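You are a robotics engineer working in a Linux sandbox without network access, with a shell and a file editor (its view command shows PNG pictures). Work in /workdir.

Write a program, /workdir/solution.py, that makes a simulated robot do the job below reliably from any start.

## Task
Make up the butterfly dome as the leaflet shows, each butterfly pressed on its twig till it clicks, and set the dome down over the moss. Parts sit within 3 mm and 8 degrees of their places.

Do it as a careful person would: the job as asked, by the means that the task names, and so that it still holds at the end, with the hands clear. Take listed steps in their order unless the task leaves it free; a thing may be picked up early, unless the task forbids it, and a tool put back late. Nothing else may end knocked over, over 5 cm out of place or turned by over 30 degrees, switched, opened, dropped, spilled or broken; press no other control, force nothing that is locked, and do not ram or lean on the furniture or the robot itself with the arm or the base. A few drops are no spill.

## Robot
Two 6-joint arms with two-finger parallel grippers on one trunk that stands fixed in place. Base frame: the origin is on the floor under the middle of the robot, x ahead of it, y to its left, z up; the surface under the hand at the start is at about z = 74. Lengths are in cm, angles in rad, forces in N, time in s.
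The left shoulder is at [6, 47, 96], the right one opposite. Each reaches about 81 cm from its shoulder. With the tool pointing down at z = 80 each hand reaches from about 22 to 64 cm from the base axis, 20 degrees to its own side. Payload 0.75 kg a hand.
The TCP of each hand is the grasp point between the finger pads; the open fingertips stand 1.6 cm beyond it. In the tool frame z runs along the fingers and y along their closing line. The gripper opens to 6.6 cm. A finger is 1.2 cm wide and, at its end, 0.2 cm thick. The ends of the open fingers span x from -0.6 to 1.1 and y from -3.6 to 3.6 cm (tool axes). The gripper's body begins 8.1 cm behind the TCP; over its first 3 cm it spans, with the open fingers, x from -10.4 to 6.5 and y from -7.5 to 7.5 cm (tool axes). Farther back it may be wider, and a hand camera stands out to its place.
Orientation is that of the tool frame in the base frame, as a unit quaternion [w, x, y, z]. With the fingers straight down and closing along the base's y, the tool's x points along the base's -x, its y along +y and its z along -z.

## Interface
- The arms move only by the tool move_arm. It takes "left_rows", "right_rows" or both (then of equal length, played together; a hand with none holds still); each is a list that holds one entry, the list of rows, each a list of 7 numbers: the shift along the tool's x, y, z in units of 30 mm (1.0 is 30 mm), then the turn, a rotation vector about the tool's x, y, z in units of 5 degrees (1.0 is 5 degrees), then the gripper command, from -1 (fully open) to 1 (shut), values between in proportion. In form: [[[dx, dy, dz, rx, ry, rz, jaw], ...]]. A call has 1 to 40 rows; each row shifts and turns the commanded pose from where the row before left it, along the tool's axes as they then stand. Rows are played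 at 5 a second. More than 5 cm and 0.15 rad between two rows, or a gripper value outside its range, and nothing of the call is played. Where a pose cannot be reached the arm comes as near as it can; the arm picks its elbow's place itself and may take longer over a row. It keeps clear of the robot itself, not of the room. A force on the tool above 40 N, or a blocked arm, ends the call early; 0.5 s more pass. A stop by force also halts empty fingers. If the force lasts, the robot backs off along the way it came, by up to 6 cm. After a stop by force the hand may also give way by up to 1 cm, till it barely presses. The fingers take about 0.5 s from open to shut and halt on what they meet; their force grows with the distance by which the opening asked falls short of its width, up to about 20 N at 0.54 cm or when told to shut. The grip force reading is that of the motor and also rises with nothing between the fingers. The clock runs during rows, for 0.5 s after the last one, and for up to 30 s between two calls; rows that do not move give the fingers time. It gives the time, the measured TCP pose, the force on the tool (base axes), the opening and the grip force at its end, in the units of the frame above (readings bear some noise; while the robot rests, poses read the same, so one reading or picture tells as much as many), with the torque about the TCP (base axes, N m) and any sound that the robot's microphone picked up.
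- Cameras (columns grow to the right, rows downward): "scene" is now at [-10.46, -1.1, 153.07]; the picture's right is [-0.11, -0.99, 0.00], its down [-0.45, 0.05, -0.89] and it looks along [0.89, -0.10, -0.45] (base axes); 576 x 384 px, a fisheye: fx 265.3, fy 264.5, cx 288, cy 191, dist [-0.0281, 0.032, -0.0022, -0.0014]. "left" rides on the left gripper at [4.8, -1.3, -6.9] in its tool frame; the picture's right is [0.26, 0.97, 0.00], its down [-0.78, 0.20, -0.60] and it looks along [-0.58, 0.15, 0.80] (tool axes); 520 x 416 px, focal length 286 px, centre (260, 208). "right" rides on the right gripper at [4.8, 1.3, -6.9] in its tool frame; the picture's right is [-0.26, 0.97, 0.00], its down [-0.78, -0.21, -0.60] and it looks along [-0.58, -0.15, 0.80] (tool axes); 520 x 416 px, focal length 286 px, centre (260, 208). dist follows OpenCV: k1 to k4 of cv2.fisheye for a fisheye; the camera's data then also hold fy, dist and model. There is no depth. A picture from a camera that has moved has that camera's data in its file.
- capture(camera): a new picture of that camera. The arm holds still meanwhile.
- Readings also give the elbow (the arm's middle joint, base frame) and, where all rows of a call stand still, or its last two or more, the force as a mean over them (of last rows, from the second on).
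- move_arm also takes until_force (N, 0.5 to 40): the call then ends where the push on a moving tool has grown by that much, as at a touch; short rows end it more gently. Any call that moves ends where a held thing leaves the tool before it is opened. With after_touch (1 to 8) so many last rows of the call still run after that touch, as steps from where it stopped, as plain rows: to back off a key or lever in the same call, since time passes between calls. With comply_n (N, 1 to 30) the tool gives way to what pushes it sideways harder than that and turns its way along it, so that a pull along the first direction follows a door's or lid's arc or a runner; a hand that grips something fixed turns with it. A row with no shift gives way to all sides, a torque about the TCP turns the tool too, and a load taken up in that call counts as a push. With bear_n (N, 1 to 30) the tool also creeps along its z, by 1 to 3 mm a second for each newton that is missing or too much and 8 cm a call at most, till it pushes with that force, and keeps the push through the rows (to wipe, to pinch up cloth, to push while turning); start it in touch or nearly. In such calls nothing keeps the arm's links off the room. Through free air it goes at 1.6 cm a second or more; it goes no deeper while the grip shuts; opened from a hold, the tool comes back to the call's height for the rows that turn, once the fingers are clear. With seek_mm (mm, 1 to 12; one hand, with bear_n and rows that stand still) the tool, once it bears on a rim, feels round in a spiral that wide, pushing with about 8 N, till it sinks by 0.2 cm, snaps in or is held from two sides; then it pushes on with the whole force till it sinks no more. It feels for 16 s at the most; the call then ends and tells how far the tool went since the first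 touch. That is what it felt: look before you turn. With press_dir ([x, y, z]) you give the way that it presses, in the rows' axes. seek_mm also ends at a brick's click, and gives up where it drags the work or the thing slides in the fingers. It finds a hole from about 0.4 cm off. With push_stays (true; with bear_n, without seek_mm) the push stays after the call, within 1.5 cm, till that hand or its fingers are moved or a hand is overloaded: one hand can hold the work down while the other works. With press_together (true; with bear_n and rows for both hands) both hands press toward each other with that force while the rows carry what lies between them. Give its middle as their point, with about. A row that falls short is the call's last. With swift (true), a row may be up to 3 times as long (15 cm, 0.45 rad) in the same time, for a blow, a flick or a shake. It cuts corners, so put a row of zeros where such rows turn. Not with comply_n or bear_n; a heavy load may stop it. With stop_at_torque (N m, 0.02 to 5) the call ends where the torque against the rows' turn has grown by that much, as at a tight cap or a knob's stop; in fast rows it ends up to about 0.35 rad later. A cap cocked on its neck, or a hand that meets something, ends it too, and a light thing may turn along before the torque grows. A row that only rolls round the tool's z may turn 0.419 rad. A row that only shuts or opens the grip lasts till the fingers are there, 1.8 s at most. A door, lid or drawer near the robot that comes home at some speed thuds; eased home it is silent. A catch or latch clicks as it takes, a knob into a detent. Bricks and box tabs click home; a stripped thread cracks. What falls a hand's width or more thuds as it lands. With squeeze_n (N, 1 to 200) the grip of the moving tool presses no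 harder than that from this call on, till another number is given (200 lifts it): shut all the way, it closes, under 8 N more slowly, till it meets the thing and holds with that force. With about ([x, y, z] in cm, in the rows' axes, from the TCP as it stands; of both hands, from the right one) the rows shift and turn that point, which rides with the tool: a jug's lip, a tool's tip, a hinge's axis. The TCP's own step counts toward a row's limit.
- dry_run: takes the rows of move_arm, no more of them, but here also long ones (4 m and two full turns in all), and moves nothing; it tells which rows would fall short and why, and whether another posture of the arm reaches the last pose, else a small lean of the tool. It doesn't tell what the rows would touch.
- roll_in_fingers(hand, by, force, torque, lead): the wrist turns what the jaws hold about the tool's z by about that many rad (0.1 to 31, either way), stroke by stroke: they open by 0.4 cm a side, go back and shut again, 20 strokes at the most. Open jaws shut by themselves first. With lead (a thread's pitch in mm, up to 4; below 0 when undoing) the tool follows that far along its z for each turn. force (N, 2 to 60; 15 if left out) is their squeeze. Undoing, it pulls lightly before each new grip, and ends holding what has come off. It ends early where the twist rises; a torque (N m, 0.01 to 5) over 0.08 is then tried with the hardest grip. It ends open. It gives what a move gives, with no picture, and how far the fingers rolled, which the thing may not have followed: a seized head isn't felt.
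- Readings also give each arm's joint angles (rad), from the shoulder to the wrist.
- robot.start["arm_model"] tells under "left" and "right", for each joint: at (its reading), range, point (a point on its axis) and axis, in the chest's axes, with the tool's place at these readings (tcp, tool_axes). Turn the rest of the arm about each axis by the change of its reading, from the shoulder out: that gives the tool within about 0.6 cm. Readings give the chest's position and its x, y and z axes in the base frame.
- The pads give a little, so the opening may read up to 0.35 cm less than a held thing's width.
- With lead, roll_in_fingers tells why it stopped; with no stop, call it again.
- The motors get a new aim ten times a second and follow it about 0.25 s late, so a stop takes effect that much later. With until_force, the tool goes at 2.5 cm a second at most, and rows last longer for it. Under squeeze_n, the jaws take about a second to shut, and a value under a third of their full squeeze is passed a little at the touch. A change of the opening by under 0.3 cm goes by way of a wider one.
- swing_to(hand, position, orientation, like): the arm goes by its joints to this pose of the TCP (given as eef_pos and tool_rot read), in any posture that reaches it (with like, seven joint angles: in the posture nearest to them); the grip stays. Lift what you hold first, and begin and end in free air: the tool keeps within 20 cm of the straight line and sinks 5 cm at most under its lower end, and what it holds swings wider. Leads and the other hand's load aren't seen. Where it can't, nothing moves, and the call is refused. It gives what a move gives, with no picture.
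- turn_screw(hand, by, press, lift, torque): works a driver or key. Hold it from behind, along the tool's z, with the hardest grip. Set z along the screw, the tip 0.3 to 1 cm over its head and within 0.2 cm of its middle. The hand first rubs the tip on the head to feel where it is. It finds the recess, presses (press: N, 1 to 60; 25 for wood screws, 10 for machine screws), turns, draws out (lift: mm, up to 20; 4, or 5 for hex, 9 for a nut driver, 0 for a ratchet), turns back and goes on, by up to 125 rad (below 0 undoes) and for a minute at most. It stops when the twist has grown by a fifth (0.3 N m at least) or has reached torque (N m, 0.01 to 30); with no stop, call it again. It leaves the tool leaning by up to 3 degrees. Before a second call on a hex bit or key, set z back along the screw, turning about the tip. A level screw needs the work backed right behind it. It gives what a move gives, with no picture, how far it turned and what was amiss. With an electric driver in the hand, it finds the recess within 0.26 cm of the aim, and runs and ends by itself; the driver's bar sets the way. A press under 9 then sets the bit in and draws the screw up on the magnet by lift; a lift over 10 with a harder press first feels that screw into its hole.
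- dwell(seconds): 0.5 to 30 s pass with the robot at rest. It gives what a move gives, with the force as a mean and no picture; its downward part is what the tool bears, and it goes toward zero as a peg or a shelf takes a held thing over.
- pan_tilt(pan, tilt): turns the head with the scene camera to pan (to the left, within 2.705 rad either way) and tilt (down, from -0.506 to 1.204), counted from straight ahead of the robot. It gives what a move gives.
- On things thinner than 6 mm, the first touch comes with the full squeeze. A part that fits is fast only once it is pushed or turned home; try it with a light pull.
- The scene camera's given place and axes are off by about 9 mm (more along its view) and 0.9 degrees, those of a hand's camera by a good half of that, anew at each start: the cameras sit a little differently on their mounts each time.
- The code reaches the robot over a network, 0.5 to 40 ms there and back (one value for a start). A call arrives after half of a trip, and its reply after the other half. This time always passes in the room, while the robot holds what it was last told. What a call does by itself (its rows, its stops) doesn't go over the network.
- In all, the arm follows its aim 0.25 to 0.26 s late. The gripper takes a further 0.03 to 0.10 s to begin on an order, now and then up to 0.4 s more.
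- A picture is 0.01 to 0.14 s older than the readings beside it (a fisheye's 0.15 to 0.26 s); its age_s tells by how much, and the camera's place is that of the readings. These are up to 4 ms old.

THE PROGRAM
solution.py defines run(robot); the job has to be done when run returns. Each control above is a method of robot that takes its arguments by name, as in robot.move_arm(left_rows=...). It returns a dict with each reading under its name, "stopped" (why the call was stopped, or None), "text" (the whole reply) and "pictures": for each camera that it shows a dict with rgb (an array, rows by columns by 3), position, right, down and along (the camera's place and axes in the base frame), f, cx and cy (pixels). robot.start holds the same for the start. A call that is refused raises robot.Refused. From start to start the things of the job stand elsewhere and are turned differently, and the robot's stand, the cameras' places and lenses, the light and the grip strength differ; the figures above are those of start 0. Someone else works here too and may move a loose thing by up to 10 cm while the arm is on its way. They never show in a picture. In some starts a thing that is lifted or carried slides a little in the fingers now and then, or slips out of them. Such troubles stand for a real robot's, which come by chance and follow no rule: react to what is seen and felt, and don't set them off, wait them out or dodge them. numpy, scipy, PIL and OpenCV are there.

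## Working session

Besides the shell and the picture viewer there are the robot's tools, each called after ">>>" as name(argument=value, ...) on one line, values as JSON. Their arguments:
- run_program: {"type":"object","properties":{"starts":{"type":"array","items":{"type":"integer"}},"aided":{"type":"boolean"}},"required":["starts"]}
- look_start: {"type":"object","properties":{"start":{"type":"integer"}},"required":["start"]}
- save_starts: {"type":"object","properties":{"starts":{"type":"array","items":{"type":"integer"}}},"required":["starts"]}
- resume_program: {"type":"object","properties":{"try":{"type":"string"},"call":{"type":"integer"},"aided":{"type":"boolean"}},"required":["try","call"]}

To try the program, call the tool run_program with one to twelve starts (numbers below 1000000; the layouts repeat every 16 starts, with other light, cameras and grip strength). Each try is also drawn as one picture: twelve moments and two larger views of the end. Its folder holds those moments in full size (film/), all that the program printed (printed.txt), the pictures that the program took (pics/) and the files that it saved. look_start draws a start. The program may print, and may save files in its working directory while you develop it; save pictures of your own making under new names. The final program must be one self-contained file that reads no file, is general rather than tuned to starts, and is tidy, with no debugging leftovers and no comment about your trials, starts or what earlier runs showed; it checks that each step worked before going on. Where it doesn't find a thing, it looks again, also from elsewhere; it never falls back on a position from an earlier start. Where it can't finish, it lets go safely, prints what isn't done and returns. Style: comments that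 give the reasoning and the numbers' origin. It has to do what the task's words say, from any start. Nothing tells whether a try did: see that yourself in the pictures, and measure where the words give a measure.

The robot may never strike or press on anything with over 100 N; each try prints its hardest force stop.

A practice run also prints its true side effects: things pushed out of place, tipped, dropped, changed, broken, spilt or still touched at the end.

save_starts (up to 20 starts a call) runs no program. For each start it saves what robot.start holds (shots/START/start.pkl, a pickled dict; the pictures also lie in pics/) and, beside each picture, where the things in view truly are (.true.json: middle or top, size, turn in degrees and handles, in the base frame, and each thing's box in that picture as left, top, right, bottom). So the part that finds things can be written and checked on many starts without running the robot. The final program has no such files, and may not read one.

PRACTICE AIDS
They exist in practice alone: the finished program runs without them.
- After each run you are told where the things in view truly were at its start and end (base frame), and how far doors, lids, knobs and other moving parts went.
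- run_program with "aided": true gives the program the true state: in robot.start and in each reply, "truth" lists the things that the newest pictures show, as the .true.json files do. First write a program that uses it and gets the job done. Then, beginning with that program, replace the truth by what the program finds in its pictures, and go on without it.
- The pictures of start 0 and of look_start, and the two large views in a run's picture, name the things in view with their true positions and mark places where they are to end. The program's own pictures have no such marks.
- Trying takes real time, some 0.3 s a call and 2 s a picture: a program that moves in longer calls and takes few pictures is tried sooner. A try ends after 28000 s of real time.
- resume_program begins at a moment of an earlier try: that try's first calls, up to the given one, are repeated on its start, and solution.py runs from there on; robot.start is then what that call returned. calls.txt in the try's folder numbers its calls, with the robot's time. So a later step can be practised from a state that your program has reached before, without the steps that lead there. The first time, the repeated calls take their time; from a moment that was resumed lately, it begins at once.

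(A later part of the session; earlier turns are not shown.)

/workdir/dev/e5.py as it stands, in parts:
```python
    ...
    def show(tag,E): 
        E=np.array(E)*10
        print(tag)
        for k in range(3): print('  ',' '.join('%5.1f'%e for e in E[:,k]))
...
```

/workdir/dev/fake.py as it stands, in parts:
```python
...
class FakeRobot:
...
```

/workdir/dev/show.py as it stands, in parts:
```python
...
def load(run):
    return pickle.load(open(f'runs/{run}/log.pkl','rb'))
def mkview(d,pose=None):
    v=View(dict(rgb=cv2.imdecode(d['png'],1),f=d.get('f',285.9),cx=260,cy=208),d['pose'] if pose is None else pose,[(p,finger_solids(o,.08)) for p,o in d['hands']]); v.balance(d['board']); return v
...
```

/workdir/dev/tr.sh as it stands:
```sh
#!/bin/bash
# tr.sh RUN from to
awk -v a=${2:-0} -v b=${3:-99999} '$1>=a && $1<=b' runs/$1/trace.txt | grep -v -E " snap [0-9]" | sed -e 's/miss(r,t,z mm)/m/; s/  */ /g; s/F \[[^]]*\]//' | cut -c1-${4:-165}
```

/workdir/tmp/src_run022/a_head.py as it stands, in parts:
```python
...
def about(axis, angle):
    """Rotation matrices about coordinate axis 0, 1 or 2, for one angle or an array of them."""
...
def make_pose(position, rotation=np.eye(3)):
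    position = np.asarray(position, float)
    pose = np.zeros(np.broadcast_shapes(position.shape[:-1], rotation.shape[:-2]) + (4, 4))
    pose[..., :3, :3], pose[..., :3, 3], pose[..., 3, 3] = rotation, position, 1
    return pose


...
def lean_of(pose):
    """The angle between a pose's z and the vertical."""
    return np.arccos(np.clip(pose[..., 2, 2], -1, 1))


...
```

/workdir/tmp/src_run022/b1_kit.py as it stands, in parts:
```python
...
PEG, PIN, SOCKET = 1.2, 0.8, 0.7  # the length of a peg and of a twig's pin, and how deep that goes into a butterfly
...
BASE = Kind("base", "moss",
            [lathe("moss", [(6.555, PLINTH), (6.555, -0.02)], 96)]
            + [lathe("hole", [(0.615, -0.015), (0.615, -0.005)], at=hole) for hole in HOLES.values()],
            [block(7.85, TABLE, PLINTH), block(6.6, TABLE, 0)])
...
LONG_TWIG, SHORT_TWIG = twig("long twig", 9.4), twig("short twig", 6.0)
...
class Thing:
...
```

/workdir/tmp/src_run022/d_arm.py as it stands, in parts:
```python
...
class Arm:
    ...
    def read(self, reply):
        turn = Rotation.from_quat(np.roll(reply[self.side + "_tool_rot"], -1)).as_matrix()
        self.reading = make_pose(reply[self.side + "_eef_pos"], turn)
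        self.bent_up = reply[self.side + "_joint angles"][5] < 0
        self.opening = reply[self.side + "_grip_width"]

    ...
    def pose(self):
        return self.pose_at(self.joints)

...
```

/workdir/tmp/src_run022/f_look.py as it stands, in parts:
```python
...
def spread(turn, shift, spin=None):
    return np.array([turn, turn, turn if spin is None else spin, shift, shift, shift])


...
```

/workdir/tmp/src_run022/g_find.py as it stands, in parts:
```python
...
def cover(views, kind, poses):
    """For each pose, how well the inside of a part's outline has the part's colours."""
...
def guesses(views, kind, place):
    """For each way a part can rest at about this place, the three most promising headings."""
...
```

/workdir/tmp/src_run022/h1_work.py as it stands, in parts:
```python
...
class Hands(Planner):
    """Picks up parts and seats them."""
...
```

```bash
cd /workdir; dev/tr.sh 022_start47 1514 1652 175
```

```text
1514 travel right [ 53.32 -27.86 109.85] tilt 19 head 33 miss [-0.03 -0.11 -0.29] q [ 0.36 0.32 1.04 0.07 1.45 -0.21] call 844
1514 fit 345 dome [0.75] [56] [ 67.01 -21.24 74.86] lean 0.3 yaw -2 moved [-0. -0. 0.] | truth err [ 0.2 0.3 -0.19] tilt 0 yaw 0.0
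1514 PLAN blue butterfly on the rear left twig from [46.91 -1.54 76.59] 0.84 left [46.76 -1.25 77.29] tilt 43 head -13 blue but 0.1s
1514 GRASP call 845
1519 travel right [ 33.56 -35.5 111.88] tilt -3 head 23 miss [ 0.04 -0.2 -0.25] q [ 0.4 -0.15 1.55 0. 1.8 0. ] call 846
1530 travel left [43.07 -0.41 81.29] tilt 43 head -13 miss [-0.1 -0.03 0.05] q [-1.08 0.8 1.37 0.99 0.67 -1.57] call 848
1530 fit 346 blue butterfly [0.9] [155] [46.77 -1.39 75.26] lean 0.6 yaw 19 moved [-0.14 0.14 0.01] | truth err [-0.25 0.21 0.13] tilt 0 yaw 20.0
1532 glide l to [44.43 -0.56 79.05] m [-1.9 -1. -0.9]  w 5.06 call 850
1534 glide l to [45.45 -0.81 77.98] m [-1.8 -0.2 -0.1]  w 5.06 call 851
1535 glide l to [46.27 -1.02 77.13] m [-0.2 -1.1 -1.4]  w 5.06 call 852
1536 glide l to [46.81 -1.15 76.56] m [-0.5 0.2 -1. ]  w 5.06 call 853
1538 jaw 0 -> 4.05 4.4 call 854
1540 jaw 0 -> 3.94 19.7 call 855
1540 LIFT call 855
1541 glide l to [46.77 -1.39 75.86] m [-0.6 1.2 -4.9]  w 3.94 call 856
1543 glide l to [46.77 -1.39 76.76] m [-1.2 1.6 -3. ]  w 3.94 call 857
1545 glide l to [46.77 -1.39 78.26] m [-1.6 0.1 -2.4]  w 3.94 call 858
1545 fit 347 blue butterfly [0.83] [201] [46.82 -1.27 78.09] lean 2.0 yaw 20 moved [ 0.13 -0.02 0.03] | truth err [-0.22 0.21 0.06] tilt 2 yaw 21.0
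1545 BRING call 859
1553 travel left [62.12 2.39 90.09] tilt 44 head -33 miss [-0.16 0.02 -0.33] q [-0.69 0.98 0.71 0.09 0.69 -0.18] call 860
1553 INSERT call 860
1553 POST_WATCHER call 860
1562 travel right [58.15 -8.13 92.08] tilt 47 head 71 miss [-0.03 -0.04 0.1 ] q [ 0.49 0.75 1.1 0.78 0.79 -1.18] call 862
1562 fit 348 base [0.94 0.74] [16 47] [59.64 -1.01 77.49] lean 0.0 yaw 1 moved [0.03 0.12 0. ] 
1562 fit 351 blue butterfly [0.89 0.89] [198 45] [62.17 2.07 87.8 ] lean 0.6 yaw 1 moved [ 0.11 -0.02 -0.07] | truth err [-0.04 0.27 -0.03] tilt 1 yaw 2.0
1562 fit 352 long twig [0.66 0.74] [124 122] [62.26 2.08 76.22] lean 0.6 yaw 16 moved [ 0.02 -0.04 -0.02] | truth err [-0.03 0.23 -0.58] tilt 180 yaw 73.0
1562 WATCH offset [-0.11 0.12 2.87] lean 0.6
1564 glide l to [62.27 1.99 87.62] m [1. 1.1 2.5]  w 3.95 call 866
1565 glide l to [62.27 1.99 87.02] m [-2.1 1.2 -6.4]  w 3.95 call 867
1566 glide l to [62.27 1.99 86.42] m [-1.5 0.2 -2.4]  w 3.95 call 868
1566 fit 353 base [0.97 0.56] [30 45] [59.59 -1.19 77.49] lean 0.0 yaw 1 moved [-0.05 -0.18 0. ] 
1566 fit 356 blue butterfly [0.85 0.55] [196 53] [62.19 2.04 86.25] lean 0.8 yaw 1 moved [ 0.05 -0.05 -0.01] | truth err [-0.02 0.22 0.02] tilt 2 yaw 2.0
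1566 fit 357 long twig [0.63 0.78] [161 124] [62.19 1.91 76.24] lean 0.6 yaw 17 moved [-0.01 -0. 0.02] | truth err [ 0.04 0.21 -0.56] tilt 180 yaw 73.0
1566 WATCH offset [-0.11 0.13 1.3 ] lean 0.8
1568 glide l to [62.25 1.94 86.24] m [ 1.2 -1.5 1.8]  w 3.95 call 871
1569 glide l to [62.25 1.94 86.18] m [ 0.6 -1.2 -0.3]  w 3.95 call 872
1571 glide l to [62.25 1.94 86.12] m [ 1.1 -0.2 0.4]  w 3.95 call 874
1573 glide l to [62.25 1.94 86.06] m [ 0.5 -0.7 0.8]  w 3.95 call 876
1574 glide l to [62.25 1.94 86. ] m [0.3 0.9 1.7]  w 3.95 call 877
1575 glide l to [62.25 1.94 85.94] m [ 1.7 -0.8 2. ]  w 3.95 call 878
1575 PRESS call 878
1576 nudge [-0.03 0.06 -0.25] foot [62.44 1.77 86.14]  w 3.95 call 879
1577 nudge [-0.07 0.06 -0.25] foot [62.38 1.84 86.14]  w 3.95 call 880
1578 nudge [-0.05 0.04 -0.25] foot [62.43 1.8 86.13]  w 3.95 call 881
1580 nudge [-0.06 0.05 -0.25] foot [62.35 1.85 86.14]  w 3.95 call 882
1581 nudge [-0.04 0.03 -0.25] foot [62.36 1.85 86.14]  w 3.95 call 883
1582 nudge [-0.04 0.03 -0.25] foot [62.38 1.82 86.13]  w 3.94 call 884
1583 nudge [-0.05 0.04 -0.25] foot [62.39 1.83 86.12]  w 3.94 call 885
1586 glide l to [62.36 1.88 87.84] m [-2.3 -0.2 -6.3]  w 3.94 call 887
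1586 fit 358 base [1. 0.62] [17 42] [59.6 -1.22 77.49] lean 0.0 yaw 1 moved [ 0.02 -0.03 0. ] 
1586 fit 361 blue butterfly [0.87 0.56] [198 52] [62.14 2.01 87.28] lean 1.5 yaw 1 moved [0.01 0.01 0. ] | truth err [ 0.01 0.13 -0.05] tilt 1 yaw 1.0
1586 fit 362 long twig [0.65 0.69] [138 125] [62.26 1.86 76.25] lean 0.7 yaw 15 moved [0.02 0. 0.01] | truth err [ 0.01 0.1 -0.55] tilt 180 yaw 73.0
1586 WATCH offset [-0.23 0.06 2.33] lean 1.5
1588 glide l to [62.34 1.93 87.05] m [-1.5 -1.4 -0. ]  w 3.94 call 890
1589 glide l to [62.34 1.93 86.45] m [0.3 0.9 2.5]  w 3.94 call 891
1589 fit 363 base [0.96 0.57] [27 44] [59.58 -1.19 77.49] lean 0.0 yaw 1 moved [-0.02 0.03 0. ] 
1589 fit 366 blue butterfly [0.83 0.67] [197 52] [62.43 1.97 86.78] lean 0.6 yaw 1 moved [ 0.03 -0.01 0. ] | truth err [ 0.02 0.17 -0.05] tilt 1 yaw 1.0
1589 fit 367 long twig [0.65 0.7 ] [146 125] [62.24 1.9 76.24] lean 0.7 yaw 16 moved [ 0.01 -0. -0.01] | truth err [-0.01 0.13 -0.56] tilt 180 yaw 73.0
1589 WATCH offset [ 0.08 -0. 1.84] lean 0.6
1591 glide l to [62.29 1.99 86.24] m [ 0.1 1.7 -0.9]  w 3.94 call 894
1593 glide l to [62.29 1.99 86.18] m [ 0.4 0.9 -0.3]  w 3.94 call 896
1594 PRESS call 897
1595 nudge [-0.02 0.01 -0.25] foot [62.41 1.88 86.13]  w 3.94 call 898
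1596 nudge [-0.04 0.04 -0.25] foot [62.46 1.82 86.11]  w 3.94 call 899
1597 nudge [-0.06 0.06 -0.25] foot [62.42 1.83 86.11]  w 3.94 call 900
1598 nudge [-0.05 0.06 -0.25] foot [62.41 1.82 86.11]  w 3.94 call 901
1600 nudge [-0.04 0.06 -0.25] foot [62.31 1.88 86.1 ]  w 3.94 call 902
1601 nudge [-0.01 0.04 -0.25] foot [62.32 1.85 86.1 ]  w 3.94 call 903
1602 nudge [-0.01 0.05 -0.25] foot [62.36 1.82 86.09]  w 3.94 call 904
1605 glide l to [62.36 1.88 87.84] m [-1.5 0.9 -4.9]  w 3.92 call 906
1605 fit 368 base [1. 0.64] [16 44] [59.59 -1.17 77.49] lean 0.0 yaw 0 moved [0.01 0.02 0. ] 
1605 fit 371 blue butterfly [0.87 0.64] [196 50] [62.24 2.08 87.46] lean 2.6 yaw 1 moved [-0.03 0.02 0.04] | truth err [0. 0.21 0.02] tilt 2 yaw 1.0
1605 fit 372 long twig [0.66 0.6 ] [131 124] [62.26 1.89 76.24] lean 0.4 yaw 15 moved [-0.01 -0. -0. ] | truth err [-0.02 0.22 -0.56] tilt 180 yaw 73.0
1605 WATCH offset [-0.07 0.12 2.52] lean 2.6
1606 glide l to [62.3 1.94 87.64] m [-0.2 -0.6 2.3]  w 3.92 call 909
1608 glide l to [62.3 1.94 87.04] m [ 0.5 -0.5 2.2]  w 3.92 call 910
1610 glide l to [62.3 1.94 86.44] m [-0.1 0.8 -1.7]  w 3.92 call 911
1610 fit 373 base [1. 0.56] [33 45] [59.57 -1.19 77.49] lean 0.0 yaw -0 moved [-0.02 -0.01 0. ] 
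1610 fit 376 blue butterfly [0.83 0.61] [197 54] [62.36 2. 86.32] lean 0.5 yaw 1 moved [ 0.06 -0.03 -0.01] | truth err [ 0.04 0.2 -0.01] tilt 1 yaw 1.0
1610 fit 377 long twig [0.62 0.59] [158 124] [62.26 1.85 76.23] lean 0.7 yaw 14 moved [-0.02 -0. -0. ] | truth err [-0.02 0.2 -0.57] tilt 180 yaw 73.0
1610 WATCH offset [0.06 0.05 1.39] lean 0.5
1612 glide l to [62.28 2.11 86.23] m [-0.3 -1.3 -2. ]  w 3.92 call 914
1614 glide l to [62.28 2.11 86.17] m [-1. 0.5 -1.6]  w 3.92 call 916
1615 PRESS call 917
1616 nudge [-0.01 -0.03 -0.25] foot [62.35 2.12 86. ]  w 3.92 call 918
1617 nudge [-0.03 -0.01 -0.25] foot [62.45 2.08 86.01]  w 3.92 call 919
1618 nudge [-0.06 0.01 -0.25] foot [62.49 2.05 86. ]  w 3.92 call 920
1619 nudge [-0.07 0.02 -0.25] foot [62.51 2.03 86.01]  w 3.92 call 921
1620 nudge [-0.08 0.03 -0.25] foot [62.46 2.06 86. ]  w 3.92 call 922
1621 nudge [-0.06 0.02 -0.25] foot [62.45 2.05 86. ]  w 3.92 call 923
1622 nudge [-0.06 0.02 -0.25] foot [62.51 1.99 85.98]  w 3.92 call 924
1625 glide l to [62.57 1.88 87.83] m [-1.1 -0.1 -3.2]  w 3.92 call 926
1625 fit 378 base [0.95 0.72] [19 47] [59.61 -1.1 77.49] lean 0.0 yaw -0 moved [0.04 0.09 0. ] 
1625 fit 381 blue butterfly [0.85 0.71] [204 49] [62.43 2.03 87.6 ] lean 1.9 yaw 0 moved [-0.01 0.08 0.01] | truth err [ 0. 0.26 -0.03] tilt 1 yaw 1.0
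1625 fit 382 long twig [0.64 0.69] [128 124] [62.28 1.94 76.24] lean 0.7 yaw 13 moved [-0.02 0.01 0. ] | truth err [-0. 0.19 -0.56] tilt 180 yaw 74.0
1625 WATCH offset [ 0.12 -0.03 2.67] lean 1.9
1627 glide l to [62.31 2.03 87.63] m [-0.1 -1.3 3.3]  w 3.92 call 929
1629 glide l to [62.31 2.03 87.03] m [ 0.6 -0.6 1.3]  w 3.92 call 930
1630 glide l to [62.31 2.03 86.43] m [-1.1 -0.6 -2.7]  w 3.92 call 931
1630 fit 383 base [1. 0.67] [39 48] [59.58 -1.19 77.49] lean 0.0 yaw -1 moved [-0.03 -0.09 -0. ] 
1630 fit 386 blue butterfly [0.86 0.65] [199 54] [62.15 2. 86.23] lean 1.1 yaw -0 moved [-0.03 -0.07 -0. ] | truth err [-0.05 0.22 -0. ] tilt 1 yaw 0.0
1630 fit 387 long twig [0.62 0.58] [165 125] [62.28 1.85 76.26] lean 0.8 yaw 13 moved [-0.01 0.04 0.02] | truth err [-0.01 0.12 -0.54] tilt 180 yaw 74.0
1630 WATCH offset [-0.15 0.01 1.27] lean 1.1
1632 glide l to [62.13 1.95 86.25] m [ 0.7 0.7 -0.9]  w 3.92 call 934
1634 glide l to [62.13 1.95 86.19] m [-0.9 1.5 0.4]  w 3.92 call 936
1636 glide l to [62.13 1.95 86.13] m [0.4 0.4 0.3]  w 3.92 call 938
1637 PRESS call 939
1638 nudge [-0.01 0.01 -0.25] foot [62.19 1.87 86.16]  w 3.92 call 940
1639 nudge [-0.02 0.03 -0.25] foot [62.22 1.8 86.16]  w 3.92 call 941
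1640 nudge [-0.03 0.05 -0.25] foot [62.28 1.75 86.14]  w 3.92 call 942
1641 nudge [-0.05 0.07 -0.25] foot [62.23 1.85 85.98]  w 3.91 call 943
1642 nudge [-0.04 0.04 -0.25] foot [62.22 1.86 85.97]  w 3.91 call 944
1644 nudge [-0.03 0.03 -0.25] foot [62.25 1.84 85.97]  w 3.91 call 945
1645 nudge [-0.04 0.04 -0.25] foot [62.28 1.82 85.96]  w 3.91 call 946
1648 glide l to [62.33 1.74 87.85] m [ 0.4 -0. -3.1]  w 3.91 call 948
1648 fit 388 base [1. 0.78] [18 46] [59.61 -1.12 77.49] lean 0.0 yaw -1 moved [0.03 0.07 0. ] 
1648 fit 391 blue butterfly [0.85 0.58] [203 48] [62.41 1.74 87.65] lean 6.8 yaw -1 moved [0.1 0.02 0.04] | truth err [0.02 0.2 0.02] tilt 6 yaw -1.0
1648 fit 392 long twig [0.72 0.6 ] [130 125] [62.3 1.92 76.24] lean 0.4 yaw 13 moved [-0.01 0.01 -0.02] | truth err [ 0.01 0.25 -0.56] tilt 180 yaw 74.0
1648 WATCH offset [ 0.11 -0.26 2.71] lean 6.8
1648 FAILED the left arm doesn't reach that far
1648 LIFT call 950
1649 glide l to [62.41 1.74 88.25] m [-0.2 0.3 -1.4]  w 3.91 call 951
1651 glide l to [62.41 1.74 89.15] m [0.8 0.8 1.9]  w 3.91 call 952
1652 glide l to [62.41 1.74 90.65] m [ 0.4 -0.1 -0.8]  w 3.91 call 953
1652 fit 393 blue butterfly [0.89] [203] [62.3 1.71 90.67] lean 6.8 yaw -1 moved [-0.08 -0.01 0.04] | truth err [-0.1 0.27 0.04] tilt 6 yaw -1.0
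1652 BRING call 954
1652 FAILED the blue butterfly can't be put there as it is held
```

```bash
cd /workdir; cat src/c_vision.py; dev/tr.sh 022_start47 798 835 175 | head -40; dev/tr.sh 022_start47 995 1060 175 | grep -v glide | head -40; cat dev/show.py dev/search.py dev/load.py
```

```text
# ---------------------------------------------------------------- pictures

# Pictures are balanced so that the board has this colour; the hues below hold after that.
BOARD_RGB = np.array([0.62, 0.68, 0.74])
# Per colour: the middle and half width of its hue (degrees), its saturation and its brightness.
COLOURS = {
    "red": (1, 11, (0.42, 2), (0.08, 9)),
    "orange": (22, 8, (0.52, 2), (0.26, 9)),
    "yellow": (51, 9, (0.48, 2), (0.2, 9)),
    "blue": (220, 16, (0.40, 2), (0.1, 9)),
    "pink": (331, 19, (0.20, 2), (0.2, 9)),
    "purple": (268, 26, (0.27, 2), (0.08, 9)),
    "moss": (88, 22, (0.33, 2), (0.05, 9)),
    "brass": (39, 12, (0.47, 2), (0.08, 9)),
    "band": (42, 22, (0.20, 2), (0.05, 0.52)),
    "bark": (27, 17, (0.30, 2), (0.04, 0.46)),
    "cream": (35, 180, (-1, 0.24), (0.24, 9)),
    "black": (0, 999, (-1, 0.36), (-1, 0.30)),
}


class View:
    """A picture with its camera's pose (x right, y down, z along)."""

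    def __init__(self, picture, pose, blockers=()):
        self.rgb = np.asarray(picture["rgb"], np.float32)
        self.pose = pose
        self.blockers = list(blockers)  # (pose, solids) of the fingers that were in front of it
        self.focal = np.array([picture["f"], picture.get("fy", picture["f"])])
        self.centre = np.array([picture["cx"], picture["cy"]]) - 0.5
        self.dist = picture.get("dist")
        self.size = np.array(self.rgb.shape[1::-1])
        self.balance(255 * BOARD_RGB)

    def balance(self, board_rgb):
        self.image = cv2.GaussianBlur(self.rgb * (BOARD_RGB / board_rgb).astype(np.float32), (0, 0), 0.7)
        self.masks = {}

    def mask(self, colour):
        """How well each pixel has this colour, from 0 to 1."""
        if colour == "hole":
            return 1 - self.mask("moss")
        if colour not in self.masks:
            middle, half, saturations, values = COLOURS[colour]
            hue, saturation, value = cv2.split(cv2.cvtColor(self.image, cv2.COLOR_RGB2HSV))
            saturation *= value / (value + 0.01)  # in the dark, grain alone looks like colour
            margins = [(half - np.abs(wrap(hue - middle, 360))) / 4,
                       (saturation - saturations[0]) / 0.1, (saturations[1] - saturation) / 0.1,
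                       (value - values[0]) / 0.04, (values[1] - value) / 0.1]
            if colour == "cream":  # pale like the board, but not bluish
                margins.append((self.image[..., 0] / (self.image[..., 2] + 1e-3) - 0.93) / 0.06)
            self.masks[colour] = np.clip(np.minimum.reduce(margins) + 0.5, 0, 1).astype(np.float32)
        return self.masks[colour]

    def project(self, points):
        local = apply(inverse(self.pose), points)
        flat = local[..., :2] / np.maximum(local[..., 2:], 0.5)
        if self.dist is not None:
            radius = np.maximum(length(flat), 1e-9)[..., None]
            flat = flat / radius * self._fisheye(np.arctan(radius))
        return flat * self.focal + self.centre

    def _fisheye(self, angle):
        return angle * np.polyval([*self.dist[::-1], 1], angle ** 2)

    def ray(self, pixels):
        flat = (np.asarray(pixels, float) - self.centre) / self.focal
        if self.dist is not None:
            radius, angles = np.maximum(length(flat), 1e-9)[..., None], np.linspace(0, 1.45, 300)
            flat = flat / radius * np.tan(np.interp(radius, self._fisheye(angles), angles))
        return unit(np.concatenate([flat, np.ones_like(flat[..., :1])], -1)) @ self.pose[:3, :3].T

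    def at_height(self, pixels, z):
        ray = self.ray(pixels)
        return self.pose[:3, 3] + ray * (z - self.pose[2, 3]) / np.minimum(ray[..., 2:], -1e-3)

    def frames(self, pixels, margin=3):
        return np.all((pixels >= margin) & (pixels <= self.size - 1 - margin), axis=-1)

    def sees(self, points, blockers=()):
        """Which of the points are in the picture, and behind neither the fingers nor the blockers."""
        seen = self.frames(self.project(points))
        for pose, solids in self.blockers + list(blockers):
            back = inverse(pose)
            eye, local = apply(back, self.pose[:3, 3]), apply(back, points)
            for solid in solids:
                seen &= ~solid.hides(eye, local)
        return seen

    def patches(self, colour):
        """Where a colour is: without thin fringes, and with gaps like a butterfly's body bridged."""
        mask = cv2.morphologyEx((self.mask(colour) > 0.5).astype(np.uint8), cv2.MORPH_OPEN, np.ones((3, 3), np.uint8))
        return cv2.morphologyEx(mask, cv2.MORPH_CLOSE, np.ones((7, 7), np.uint8))

    def blobs(self, colour):
        """(middle, area) of each patch of a colour."""
        _, _, stats, middles = cv2.connectedComponentsWithStats(self.patches(colour))
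        return list(zip(middles[1:], stats[1:, cv2.CC_STAT_AREA]))


def sample(image, pixels):
    pixels = np.asarray(pixels, np.float32)
    if pixels.ndim == 2:
        batches = [sample(image, pixels[None, k:k + 30000])[0] for k in range(0, len(pixels), 30000)]  # OpenCV's limit
        return np.concatenate(batches) if batches else np.zeros((0,) + image.shape[2:])
    return cv2.remap(image, pixels[..., 0], pixels[..., 1], cv2.INTER_LINEAR, borderMode=cv2.BORDER_REPLICATE)


def outline(view, solids, pose, blockers=()):
    """The visible outline of a thing: points in its own frame, outward normals in the picture, colours."""
    rims = []
    for solid in solids:
        pixels = view.project(apply(pose, solid.corners))
        ring = cv2.convexHull(pixels.astype(np.float32), returnPoints=False)[:, 0]
        ring = np.append(ring, ring[0])
        sides = np.diff(pixels[ring], axis=0)
        normals = unit(sides[:, ::-1] * [1, -1])
        run = np.append(0, np.cumsum(length(sides)))
        steps = np.arange(1, run[-1], np.clip(run[-1] / 250, 2, 3.5))
        side = np.searchsorted(run, steps) - 1
        share = ((steps - run[side]) / np.diff(run)[side])[:, None]
        points = solid.corners[ring[side]] * (1 - share) + solid.corners[ring[side + 1]] * share
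        framed = view.frames(view.project(apply(pose, points)))
        rims.append((points[framed], normals[side[framed]], normals, np.sum(normals * pixels[ring[:-1]], axis=1)))
    points, normals = (np.concatenate([rim[k] for rim in rims]) for k in (0, 1))
    owner = np.repeat(np.arange(len(solids)), [len(rim[0]) for rim in rims])
    colours = np.array([solid.colour for solid in solids])[owner]
    pixels, keep = view.project(apply(pose, points)), view.sees(apply(pose, points), blockers)
    eye = apply(inverse(pose), view.pose[:3, 3])
    for index, (solid, (_, _, sides, offsets)) in enumerate(zip(solids, rims)):
        # Over another solid of the thing there is an edge only in front of it and in another colour.
        over = (owner != index) & (np.max(pixels @ sides.T - offsets, axis=1) < 1)
        keep[over] &= (colours[over] != solid.colour) & ~solid.hides(eye, points[over])
    return points[keep], normals[keep], colours[keep]


def find_edges(view, pixels, normals, colours, reach):
    """Along each normal, where its colour ends: the offset in pixels and how clear the edge is (0 to 1)."""
    offsets = np.arange(-reach - 4, reach + 4.1, 0.5)
    lines = pixels[:, None] + offsets[:, None] * normals[:, None]
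    inside = np.zeros(lines.shape[:2])
    for colour in set(colours):
        inside[colours == colour] = sample(view.mask(colour), lines[colours == colour])
    # The colour tells which edge it is (1 to 3 pixels to either side); the gradient, where exactly.
    mean = cv2.blur(inside, (5, 1))
    drop = np.clip(mean[:, 3:-11] - mean[:, 11:-3], 0, 1)
    profile = sample(view.image, lines)
    slope = length(profile[:, 8:-6] - profile[:, 6:-8])
    # Grey on grey has no colour to tell by; there a step in brightness counts, for less.
    grey = np.isin(colours, ("cream", "black"))
    drop[grey] = np.maximum(drop, np.minimum(4 * slope / (length(profile[:, 7:-7]) + 0.15), 0.4))[grey]
    offsets = offsets[7:-7]
    merit = drop * np.sqrt(slope) / (1 + (offsets / (reach + 1)) ** 2)
    peak = (slope[:, 1:-1] >= slope[:, :-2]) & (slope[:, 1:-1] >= slope[:, 2:])
    best = np.argmax(merit[:, 1:-1] * peak, axis=1) + 1
    row = np.arange(len(best))
    before, top, after = slope[row, best - 1], slope[row, best], slope[row, best + 1]
    fraction = np.clip((after - before) / np.maximum(2 * (2 * top - before - after), 1e-9), -0.5, 0.5)
    clear = np.clip(drop[row, best] / 0.35 - 0.6, 0, 1) * peak[row, best - 1]
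    return offsets[best] + 0.5 * fraction, clear


class Fit:
    """The pose at which a thing's outline lies on the edges in some views.

    `spread` is how far the guess may be off: turns about, then shifts along, the axes of `frame`
    (by default the base's axes at the thing's origin). `reaches` are the search widths in pixels,
    one for each round. `shares` tells for each view how much of the outline found its edge.
    """

    def __init__(self, views, solids, guess, spread, blockers=(), frame=None, reaches=(12, 8, 5, 3, 2, 2)):
        frame = make_pose(guess[:3, 3]) if frame is None else frame
        prior = np.diag(1 / np.square(spread))
        state, self.pose = np.zeros(6), guess
        for reach in reaches:
            pivot = apply(frame, state[3:])
            found = [self._edges(view, solids, blockers, reach, pivot, frame[:3, :3]) for view in views]
            slopes, gaps, clear = (np.concatenate(column) for column in zip(*found))
            step, noise = np.zeros(6), 0.5 + 0.4 * reach  # neighbouring edges err alike, so trust them little
            for width in (2 * reach, reach, 0.5 * reach, 0.3 * reach):
                weight = clear / (1 + ((gaps - slopes @ step) / (width + 0.4)) ** 2) ** 2 / noise ** 2
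                self.information = slopes.T @ (slopes * weight[:, None])
                step = np.linalg.solve(self.information + prior, slopes.T @ (weight * gaps) - prior @ state)
            state += step
            self.pose = frame @ make_pose(state[3:], rot(state[:3])) @ inverse(frame) @ guess
        self.hits = np.array([np.sum((c > 0.3) & (np.abs(g - s @ step) < 1.3)) for s, g, c in found])
        self.counts = np.array([len(gaps) for _, gaps, _ in found])
        self.shares = self.hits / np.maximum(self.counts, 12)
        self.share = self.hits.sum() / max(self.counts.sum(), 12)

    def _edges(self, view, solids, blockers, reach, pivot, axes):
        """Per outline point: how it moves along its normal with the pose, its gap to the edge, its weight."""
        points, normals, colours = outline(view, solids, self.pose, blockers)
        if not len(points):
            return np.zeros((0, 6)), np.zeros(0), np.zeros(0)
        points = apply(self.pose, points)
        pixels = view.project(points)
        slope = np.stack([np.sum((view.project(points + 1e-3 * axis) - pixels) * normals, axis=1) / 1e-3
                          for axis in np.eye(3)], axis=1)
        slopes = np.hstack([np.cross(points - pivot, slope) @ axes, slope @ axes])
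        return (slopes, *find_edges(view, pixels, normals, colours, reach))

798 glide l to [42.61 -4.72 81.38] m [-0.3 -0.4 -1.6]  w 2.34 call 383
798 FORGET long twig
811 travel left [ 33.42 35.5 112. ] tilt -3 head -23 miss [-0.04 0.04 -0.02] q [-0.4 -0.15 1.55 0. 1.8 0. ] call 385
815 travel right [ 53.31 -27.85 109.85] tilt 19 head 33 miss [-0.12 0.04 0.04] q [ 0.36 0.32 1.04 0.07 1.45 -0.21] call 386
815 fit 105 dome [0.79] [56] [ 66.99 -21.25 74.85] lean 0.3 yaw -2 moved [-0.01 -0.02 0. ] | truth err [ 0.18 0.29 -0.2 ] tilt 0 yaw 0.0
819 travel right [ 39.91 -15.24 101.43] tilt 5 head 53 miss [ 0.11 -0.1 -0.33] q [ 0.75 0.31 1.32 0.02 1.43 -0.18] call 388
823 travel right [ 47.39 -18.32 101.43] tilt 5 head 103 miss [0.01 0. 0.09] q [ 0.58 0.51 1. 0.08 1.6 -1.22] call 390
829 travel right [ 37.4 -9.2 101.43] tilt 5 head 13 miss [ 0.09 0.05 -0.28] q [ 0.9 0.42 1.14 -0.05 1.51 0.67] call 392
829 SEARCH [91, 92, 93] missing [] 0s
829 found long twig [42.91 -4.95 75.05] lean 87.0 yaw -40
829 PLAN long twig in the rear right hole from [46.48 27.82 75.36] 0.47 left [48.04 30.59 75.86] tilt -33 head 61 long twi 0.2s
829 PLAN long twig in the rear right hole from [46.09 -7.83 75.28] 0.40 right [48.25 -9.82 76.06] tilt -7 head -42 long twi 0.2s
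829 GRASP call 393
995 travel right [ 53.33 -27.84 109.85] tilt 19 head 33 miss [ 0.04 -0.03 -0.21] q [ 0.36 0.33 1.04 0.07 1.45 -0.21] call 497
995 fit 143 dome [0.73] [55] [ 67. -21.24 74.86] lean 0.3 yaw -2 moved [-0.03 -0.02 0. ] | truth err [ 0.19 0.3 -0.19] tilt 0 yaw 0.0
995 PLAN long twig in the rear left hole from [46.09 -7.83 75.28] 0.18 right [46.89 -8.6 76.12] tilt 27 head 138 long twi 0.2s
995 GRASP call 498
1005 travel left [ 33.42 35.5 112. ] tilt -3 head -23 miss [-0.02 0.04 -0.05] q [-0.4 -0.15 1.55 0. 1.8 0. ] call 500
1012 travel right [ 48.76 -10.57 81.44] tilt 27 head 138 miss [0.31 0.1 0.05] q [ 0.55 1. 0.84 0.47 1.42 -1.97] call 501
1012 fit 144 long twig [0.76] [156] [42.81 -4.77 75.03] lean 86.4 yaw -40 moved [-0.11 0.18 -0.02] | truth err [-0.41 0.69 -0.38] tilt 90 yaw -39.0
1020 jaw 0 -> 1.2 6.6 call 507
1022 jaw 0 -> 1.13 21.0 call 508
1022 LIFT call 508
1027 fit 145 long twig [0.54] [134] [43.12 -4.39 77.96] lean 86.5 yaw -39 moved [0.32 0.29 0.19] | truth err [-0.37 0.67 -0.25] tilt 91 yaw -42.0
1027 fit 146 long twig [0.36] [180] [43.86 -4.96 77.78] lean 84.6 yaw -39 moved [0.52 0.2 0.37] | truth err [ 0.31 0.07 -0.27] tilt 91 yaw -42.0
1027 fit 147 long twig [0.53] [134] [43.24 -4.34 77.59] lean 83.8 yaw -39 moved [0.67 0.08 0.53] | truth err [-0.32 0.69 -0.4 ] tilt 91 yaw -42.0
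1027 fit 148 long twig [0.54] [136] [43.26 -4.32 77.62] lean 84.0 yaw -40 moved [-0.06 0.75 1.52] | truth err [-0.32 0.7 -0.38] tilt 91 yaw -42.0
1027 fit 149 long twig [0.32] [91] [42.55 -3.46 76.87] lean 79.0 yaw -40 moved [ 0.28 0.75 -1.25] | truth err [-1.13 1.54 -0.73] tilt 91 yaw -42.0
1027 fit 150 long twig [0.54] [136] [43.17 -4.37 77.87] lean 85.8 yaw -40 moved [ 0.12 0.57 -0.61] | truth err [-0.35 0.68 -0.28] tilt 91 yaw -42.0
1027 fit 151 long twig [0.54] [134] [43.19 -4.36 77.8 ] lean 85.3 yaw -40 moved [ 0.52 0.3 -1.75] | truth err [-0.35 0.69 -0.31] tilt 91 yaw -42.0
1027 fit 152 long twig [0.52] [135] [43.21 -4.37 77.71] lean 84.5 yaw -40 moved [ 0.4 0.31 -0.06] | truth err [-0.34 0.67 -0.34] tilt 91 yaw -42.0
1027 BRING call 512
1038 travel right [60.52 1.4 85.68] tilt -60 head -164 miss [-0.12 0.12 0.15] q [ 0.86 1.09 0.79 -1.08 0.59 -1.82] call 514
1038 INSERT call 514
1038 POST_WATCHER call 514
1046 travel left [54.59 16.33 91.8 ] tilt 33 head -69 miss [-0.09 0.17 -0.19] q [-0.43 0.56 1.35 -0.52 0.87 1.04] call 515
1046 fit 153 base [0. 0.77] [ 0 188] [59.57 -1.16 77.49] lean 0.0 yaw 1 moved [ 0.09 0.05 -0. ] 
1046 fit 154 base [0.] [0] [59.57 -1.16 77.49] lean 0.0 yaw 1 moved [0. 0. 0.] 
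1046 fit 156 long twig [0.51 0.66] [138 92] [61.25 2.1 80.07] lean 4.0 yaw 15 moved [-0.7 -0.05 0.11] | truth err [-0.03 0.44 -0.44] tilt 178 yaw 72.0
1046 fit 157 long twig [0.39 0.68] [155 92] [61.55 1.61 80.14] lean 3.6 yaw 15 moved [-0.78 -0.65 -0.52] | truth err [ 0.08 0.27 -0.37] tilt 178 yaw 72.0
1046 fit 158 long twig [0.48 0.63] [137 93] [61.22 2.11 80.08] lean 4.2 yaw 16 moved [-1.39 -0.22 0.51] | truth err [-0.04 0.44 -0.43] tilt 178 yaw 72.0
1046 fit 159 long twig [0.45 0.69] [137 90] [61.32 2. 80.05] lean 3.5 yaw 15 moved [-2.26 -0.6 -0.41] | truth err [ 0.01 0.4 -0.46] tilt 178 yaw 72.0
1046 fit 160 long twig [0.24 0.51] [87 87] [61.43 1.67 78.61] lean 2.9 yaw 15 moved [-0.13 -0.37 -0.66] | truth err [-0.02 0.26 -1.9 ] tilt 178 yaw 72.0
1046 fit 161 long twig [0.5 0.61] [138 93] [61.2 2.1 80.08] lean 4.3 yaw 15 moved [-0.07 0.13 -0.27] | truth err [-0.05 0.44 -0.43] tilt 178 yaw 72.0
1046 fit 162 long twig [0.46 0.63] [137 93] [61.25 2.07 80.08] lean 3.8 yaw 15 moved [1. 0.39 0.09] | truth err [-0.04 0.43 -0.43] tilt 178 yaw 72.0
1046 fit 163 long twig [0.49 0.6 ] [138 92] [61.22 2.1 80.08] lean 4.2 yaw 15 moved [-0.73 -0.05 0.11] | truth err [-0.05 0.44 -0.44] tilt 178 yaw 72.0
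1046 WATCH offset [-0.76 0.12 3.79] lean 4.0
1052 fit 164 base [0. 0.78] [ 0 174] [59.58 -1.17 77.49] lean 0.0 yaw 1 moved [ 0.01 -0.02 -0. ] 
1052 fit 165 base [0.] [0] [59.58 -1.17 77.49] lean 0.0 yaw 1 moved [0. 0. 0.] 
1052 fit 167 long twig [0.48 0.73] [138 89] [62.13 2.25 78.42] lean 0.8 yaw 15 moved [0.01 0.03 0.02] | truth err [-0.01 0.41 -0.48] tilt 177 yaw 73.0
1052 fit 168 long twig [0.36 0.66] [146 88] [62.12 2.21 78.62] lean 0.3 yaw 15 moved [-0.33 -0.13 -0.51] | truth err [-0. 0.4 -0.28] tilt 177 yaw 73.0
1052 fit 169 long twig [0.46 0.73] [138 88] [62.12 2.24 78.42] lean 0.6 yaw 16 moved [-0.7 -0.16 0.36] | truth err [-0.02 0.41 -0.48] tilt 177 yaw 73.0
1052 fit 170 long twig [0.48 0.74] [137 87] [62.14 2.22 78.42] lean 0.6 yaw 16 moved [-1.57 -0.46 -0.39] | truth err [-0. 0.4 -0.48] tilt 177 yaw 73.0
exec(open('dev/load.py').read())
import pickle
KINDS={k.name:k for k in (BASE,CRYSTAL,TOADSTOOL,LONG_TWIG,SHORT_TWIG,YELLOW,PINK,BLUE,ORANGE,DOME)}
def load(run):
    return pickle.load(open(f'runs/{run}/log.pkl','rb'))
def mkview(d,pose=None):
    v=View(dict(rgb=cv2.imdecode(d['png'],1),f=d.get('f',285.9),cx=260,cy=208),d['pose'] if pose is None else pose,[(p,finger_solids(o,.08)) for p,o in d['hands']]); v.balance(d['board']); return v
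if __name__=='__main__' and len(sys.argv)>2:
    V,F,S=load(sys.argv[1])[:3]; ims=[]
    for a in sys.argv[2:]:
        if a[0]=='v': ims.append(cv2.resize(cv2.imdecode(V[int(a[1:])]['png'],1)[::-1,::-1],(380,380))); continue
        f=F[int(a)]
        for n,p in f['views']:
            im=draw(mkview(V[n],p),KINDS[f['kind']].solids,f['pose'],[(q,KINDS[k].solids) for k,q in f['others']]+([(f['base'],BASE.solids[:1])] if f['kind']!='base' else []))
            cv2.putText(im,f'{a} v{n}',(4,16),0,.5,(255,255,0),1); ims.append(im)
    while len(ims)%4: ims.append(ims[0]*0)
    cv2.imwrite('tmp/show.png',np.vstack([np.hstack(ims[i:i+4]) for i in range(0,len(ims),4)])[...,::-1])
import sys; args=sys.argv[1:]; sys.argv=sys.argv[:1]
exec(open('dev/show.py').read()); from fake import *
def setup(run,idx=range(16)):
    L=load(run); V,F=L[:2]; b=Hands(FakeRobot(0)); b.base=Thing(BASE,L[3] if len(L)>3 and L[3] is not None else F[0]['base'])
    return b,[mkview(V[i]) for i in idx],[t for i in idx for t in V[i]['truth']]
if __name__=='__main__':
  for run in args:
    b,views,T=setup(run); t0=time.time(); n=[0]; rec=b.recognise
    def r(*a): n[0]+=1; return rec(*a)
    b.recognise=r
    b.search(views); print(run,'missing',[k.name for k in b.missing()],n,'%.0fs'%(time.time()-t0))
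    shift=b.base.pose[:3,3]-[t['centre'] for t in T if 'mossy' in t['name']][0]-[0,0,1.15]; out=[]
    for th in b.things:
        k=th.kind; c=apply(th.pose,(k.corners.min(0)+k.corners.max(0))/2)-shift
        t=min((t for t in T if k.name in t['name'] and 'board' not in t['name'] and 'leaflet' not in t['name']),key=lambda t:length(t['centre']-c))
        dy=wrap(np.degrees(yaw_of(th.pose))-t['yaw']-90,k.symmetry) if k.symmetry and t['tilt']<10 else 0
        out.append('%s %.0f %.0f/%d %.0f'%(k.name[:2],10*length(c-t['centre']),np.degrees(lean_of(th.pose)),t['tilt'],dy))
    print('  ',' | '.join(out),flush=True)
import sys,glob,time; sys.path.insert(0,'dev')
from mont import *
for f in sorted(glob.glob('src/*.py')): exec(open(f).read())
np.set_printoptions(precision=2, suppress=True, linewidth=220)
def draw(view,solids,pose,blockers=(),pad=14,box=None,size=380):
    pts,n,c=outline(view,solids,pose,blockers); uv=view.project(apply(pose,pts)); g,cl=find_edges(view,uv,n,c,2) if len(pts) else ([],[])
    allp=view.project(apply(pose,np.concatenate([s.corners for s in solids]))) if box is None else np.array(box)
    allp=np.clip(allp,0,view.size)
    mid=(allp.min(0)+allp.max(0))/2; z=size/(np.ptp(allp,axis=0).max()+2*pad)
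    A=np.array([[-z,0,size/2+z*mid[0]],[0,-z,size/2+z*mid[1]]])
    im=cv2.warpAffine((255*(view.rgb/255)**.75).astype(np.uint8),A,(size,size),flags=cv2.INTER_CUBIC)
    for p,gg,k in zip(uv,g,cl):
        q=A@[*p,1]; cv2.circle(im,(int(round(q[0])),int(round(q[1]))),1,(0,255,255) if k>.3 and abs(gg)<1.3 else (255,0,255),-1)
    return im
```

```bash
cd /workdir; python3 dev/show.py 022_start47 144 145 156 v91 v92 v93 352; grep -n "found long" runs/022_start47/trace.txt; dev/tr.sh 022_start47 829 870 175 | grep -v glide | head -20
```

```text
57:108    found long twig [60.75 14.85 75.42] lean 0.7 yaw -4
60:108    found long twig [48.83 14.86 75.23] lean 0.4 yaw 7
378:548    found long twig [49.01 14.72 75.23] lean 0.0 yaw 2
500:716    found long twig [44.38 24.08 75.17] lean 87.5 yaw 61
574:829    found long twig [42.91 -4.95 75.05] lean 87.0 yaw -40
829 travel right [ 37.4 -9.2 101.43] tilt 5 head 13 miss [ 0.09 0.05 -0.28] q [ 0.9 0.42 1.14 -0.05 1.51 0.67] call 392
829 SEARCH [91, 92, 93] missing [] 0s
829 found long twig [42.91 -4.95 75.05] lean 87.0 yaw -40
829 PLAN long twig in the rear right hole from [46.48 27.82 75.36] 0.47 left [48.04 30.59 75.86] tilt -33 head 61 long twi 0.2s
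829 PLAN long twig in the rear right hole from [46.09 -7.83 75.28] 0.40 right [48.25 -9.82 76.06] tilt -7 head -42 long twi 0.2s
829 GRASP call 393
836 travel right [ 33.56 -35.5 111.88] tilt -3 head 23 miss [-0.04 0.04 -0.21] q [ 0.4 -0.15 1.55 0. 1.8 0. ] call 394
843 travel left [49.7 33.39 80.78] tilt -33 head 61 miss [ 0.08 0.04 -0.02] q [-0.09 0.74 1.42 -0.54 1.3 -0.91] call 395
843 fit 106 long twig [0.95] [184] [44.12 24.13 75.16] lean 88.1 yaw 60 moved [-0.25 0.06 -0.01] | truth err [-0.13 0.24 -0.39] tilt 90 yaw 59.0
851 jaw 0 -> 1.17 6.9 call 401
852 jaw 0 -> 1.1 21.2 call 402
852 LIFT call 402
858 fit 107 long twig [0.91] [180] [44.11 24.1 78.15] lean 94.5 yaw 60 moved [ 0.33 -0.12 0.37] | truth err [-0.02 0.34 -0.52] tilt 91 yaw 59.0
858 BRING call 406
869 travel left [60.96 -2.95 87.73] tilt 60 head -56 miss [-0.29 -0.1 -0.12] q [-0.67 1.04 0.81 -0.8 0.37 0.93] call 408
869 INSERT call 408
869 POST_WATCHER call 408
```

View /workdir/tmp/show.png

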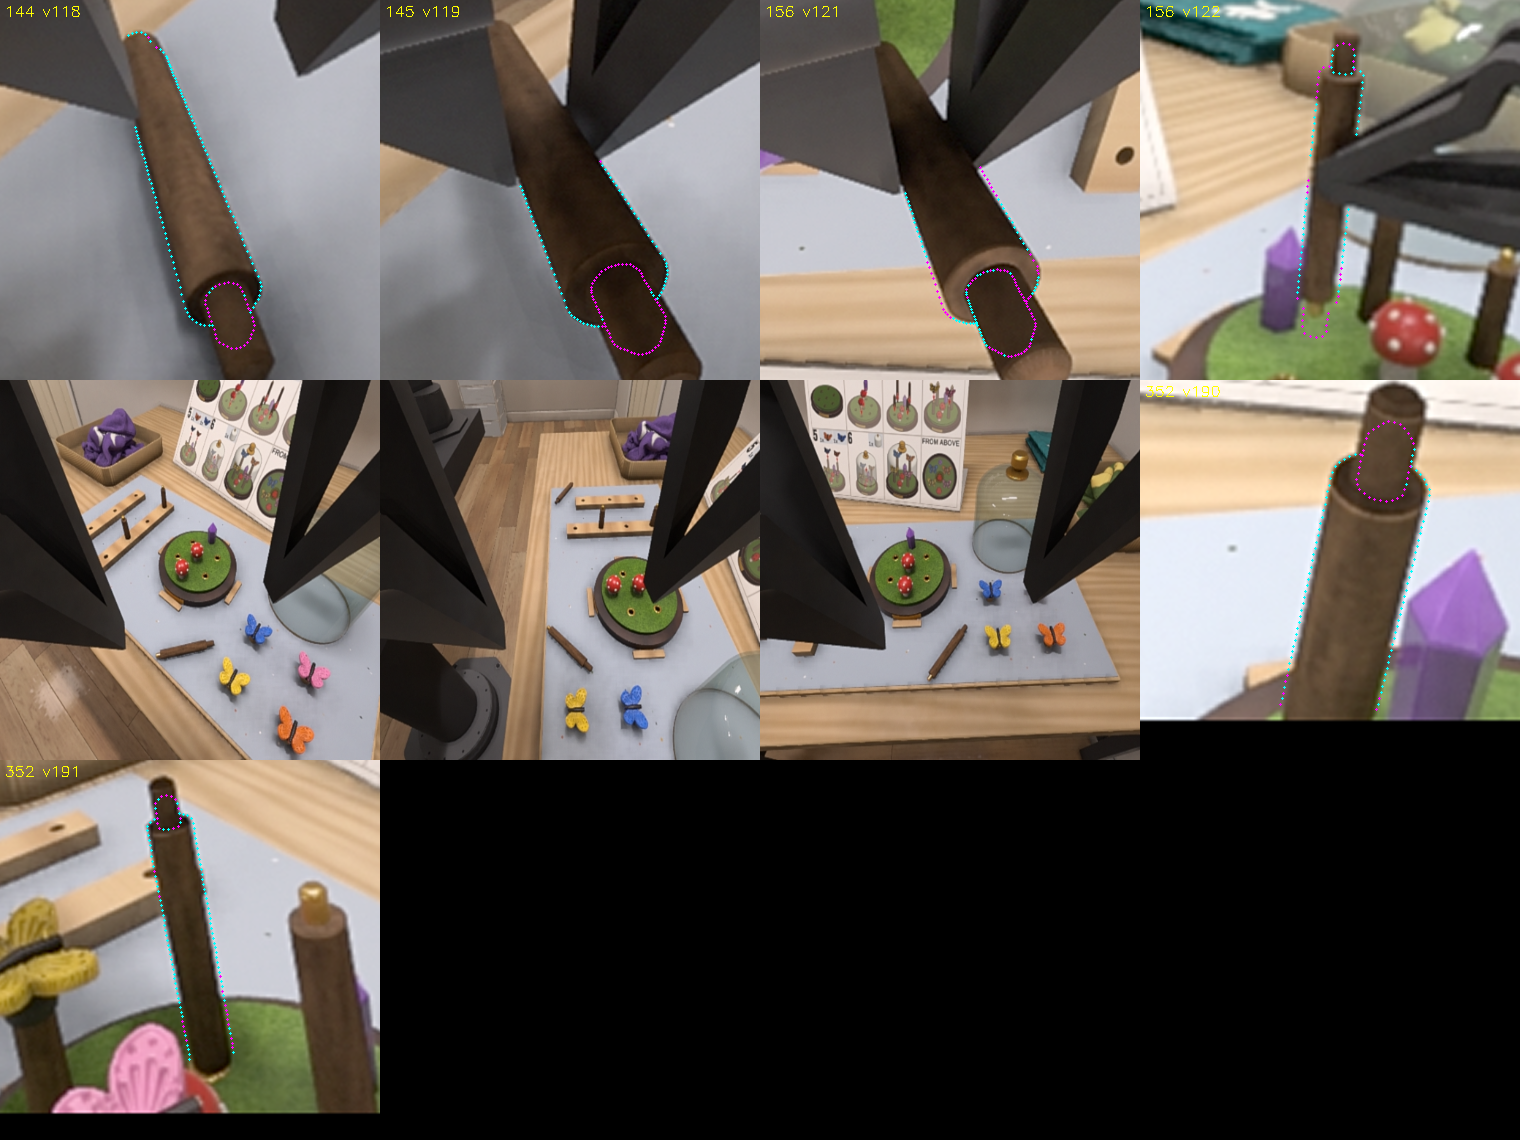

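```bash
cd /workdir; cat > tmp/t1.py <<'EOF'
import sys; sys.argv=sys.argv[:1]
exec(open('dev/show.py').read()); from fake import *
def go(run,idx,place,kinds):
    L=load(run); V,F=L[:2]; b=Hands(FakeRobot(0)); b.base=Thing(BASE,L[3])
    views=[mkview(V[i]) for i in idx]
    for kind in kinds:
        for guess in guesses(views,kind,place):
            fit=b.fit(views,kind,guess,spread(.01 if lean_of(guess)<.1 else .2,.8,.3),frame=make_pose(place))
            print(kind.name,guess[:3,3],guess[:3,2],'->',fit.pose[:3,3],fit.pose[:3,2],fit.shares,np.sum(2*fit.hits-fit.counts),cover(views,kind,fit.pose[None]))
            if lean_of(guess)>.1:
                flip=fit.pose@make_pose([0,0,kind.height-PIN+PEG],about(1,np.pi))
                fit=b.fit(views,kind,flip,spread(.2,.8,.3),frame=make_pose(place),reaches=(5,3,2,2))
                print('    flipped',fit.pose[:3,3],fit.pose[:3,2],fit.shares,np.sum(2*fit.hits-fit.counts),cover(views,kind,fit.pose[None]))
go('022_start47',[91,92,93],np.array([46.09,-7.83,75.5]),[LONG_TWIG])
EOF
python3 tmp/t1.py; grep SEARCH runs/022_start47/trace.txt | head -5
```

```text
long twig [46.09 -7.83 73.78] [0. 0. 1.] -> [46.17 -8.06 74.55] [-0. -0.  1.] [0.03 0.13 0.15] -145 [1.13]
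long twig [48.22 -9.96 75.5 ] [-0.71  0.71  0.  ] -> [ 48.86 -10.13  75.2 ] [-0.77  0.64  0.02] [0.46 0.52 0.55] 7 [1.52]
    flipped [41.66 -3.92 75.17] [ 0.75 -0.66  0.02] [0.46 0.47 0.61] 7 [1.27]
long twig [42.14 -3.88 75.5 ] [ 0.71 -0.71  0.  ] -> [42.29 -4.42 75.13] [ 0.75 -0.66  0.02] [0.46 0.58 0.64] 31 [1.58]
    flipped [ 49.46 -10.87  75.53] [-0.73  0.68 -0.08] [0.53 0.62 0.66] 56 [1.58]
long twig [45.64 -6.17 75.5 ] [ 0.26 -0.97  0.  ] -> [44.98 -6.83 75.48] [ 0.74 -0.67 -0.04] [0.43 0.42 0.57] -16 [1.37]
    flipped [ 52.38 -13.31  74.99] [-0.75  0.66  0.04] [0.34 0.35 0.49] -56 [1.07]
108 SEARCH [0, 1, 2, 3, 4, 5, 6, 7, 8, 9, 10, 11, 12, 13, 14, 15] missing [] 16s
548 SEARCH [64, 65, 66] missing [] 0s
716 SEARCH [81, 82, 83] missing [] 0s
829 SEARCH [91, 92, 93] missing [] 0s
1727 SEARCH [210, 211, 212] missing [] 1s
```

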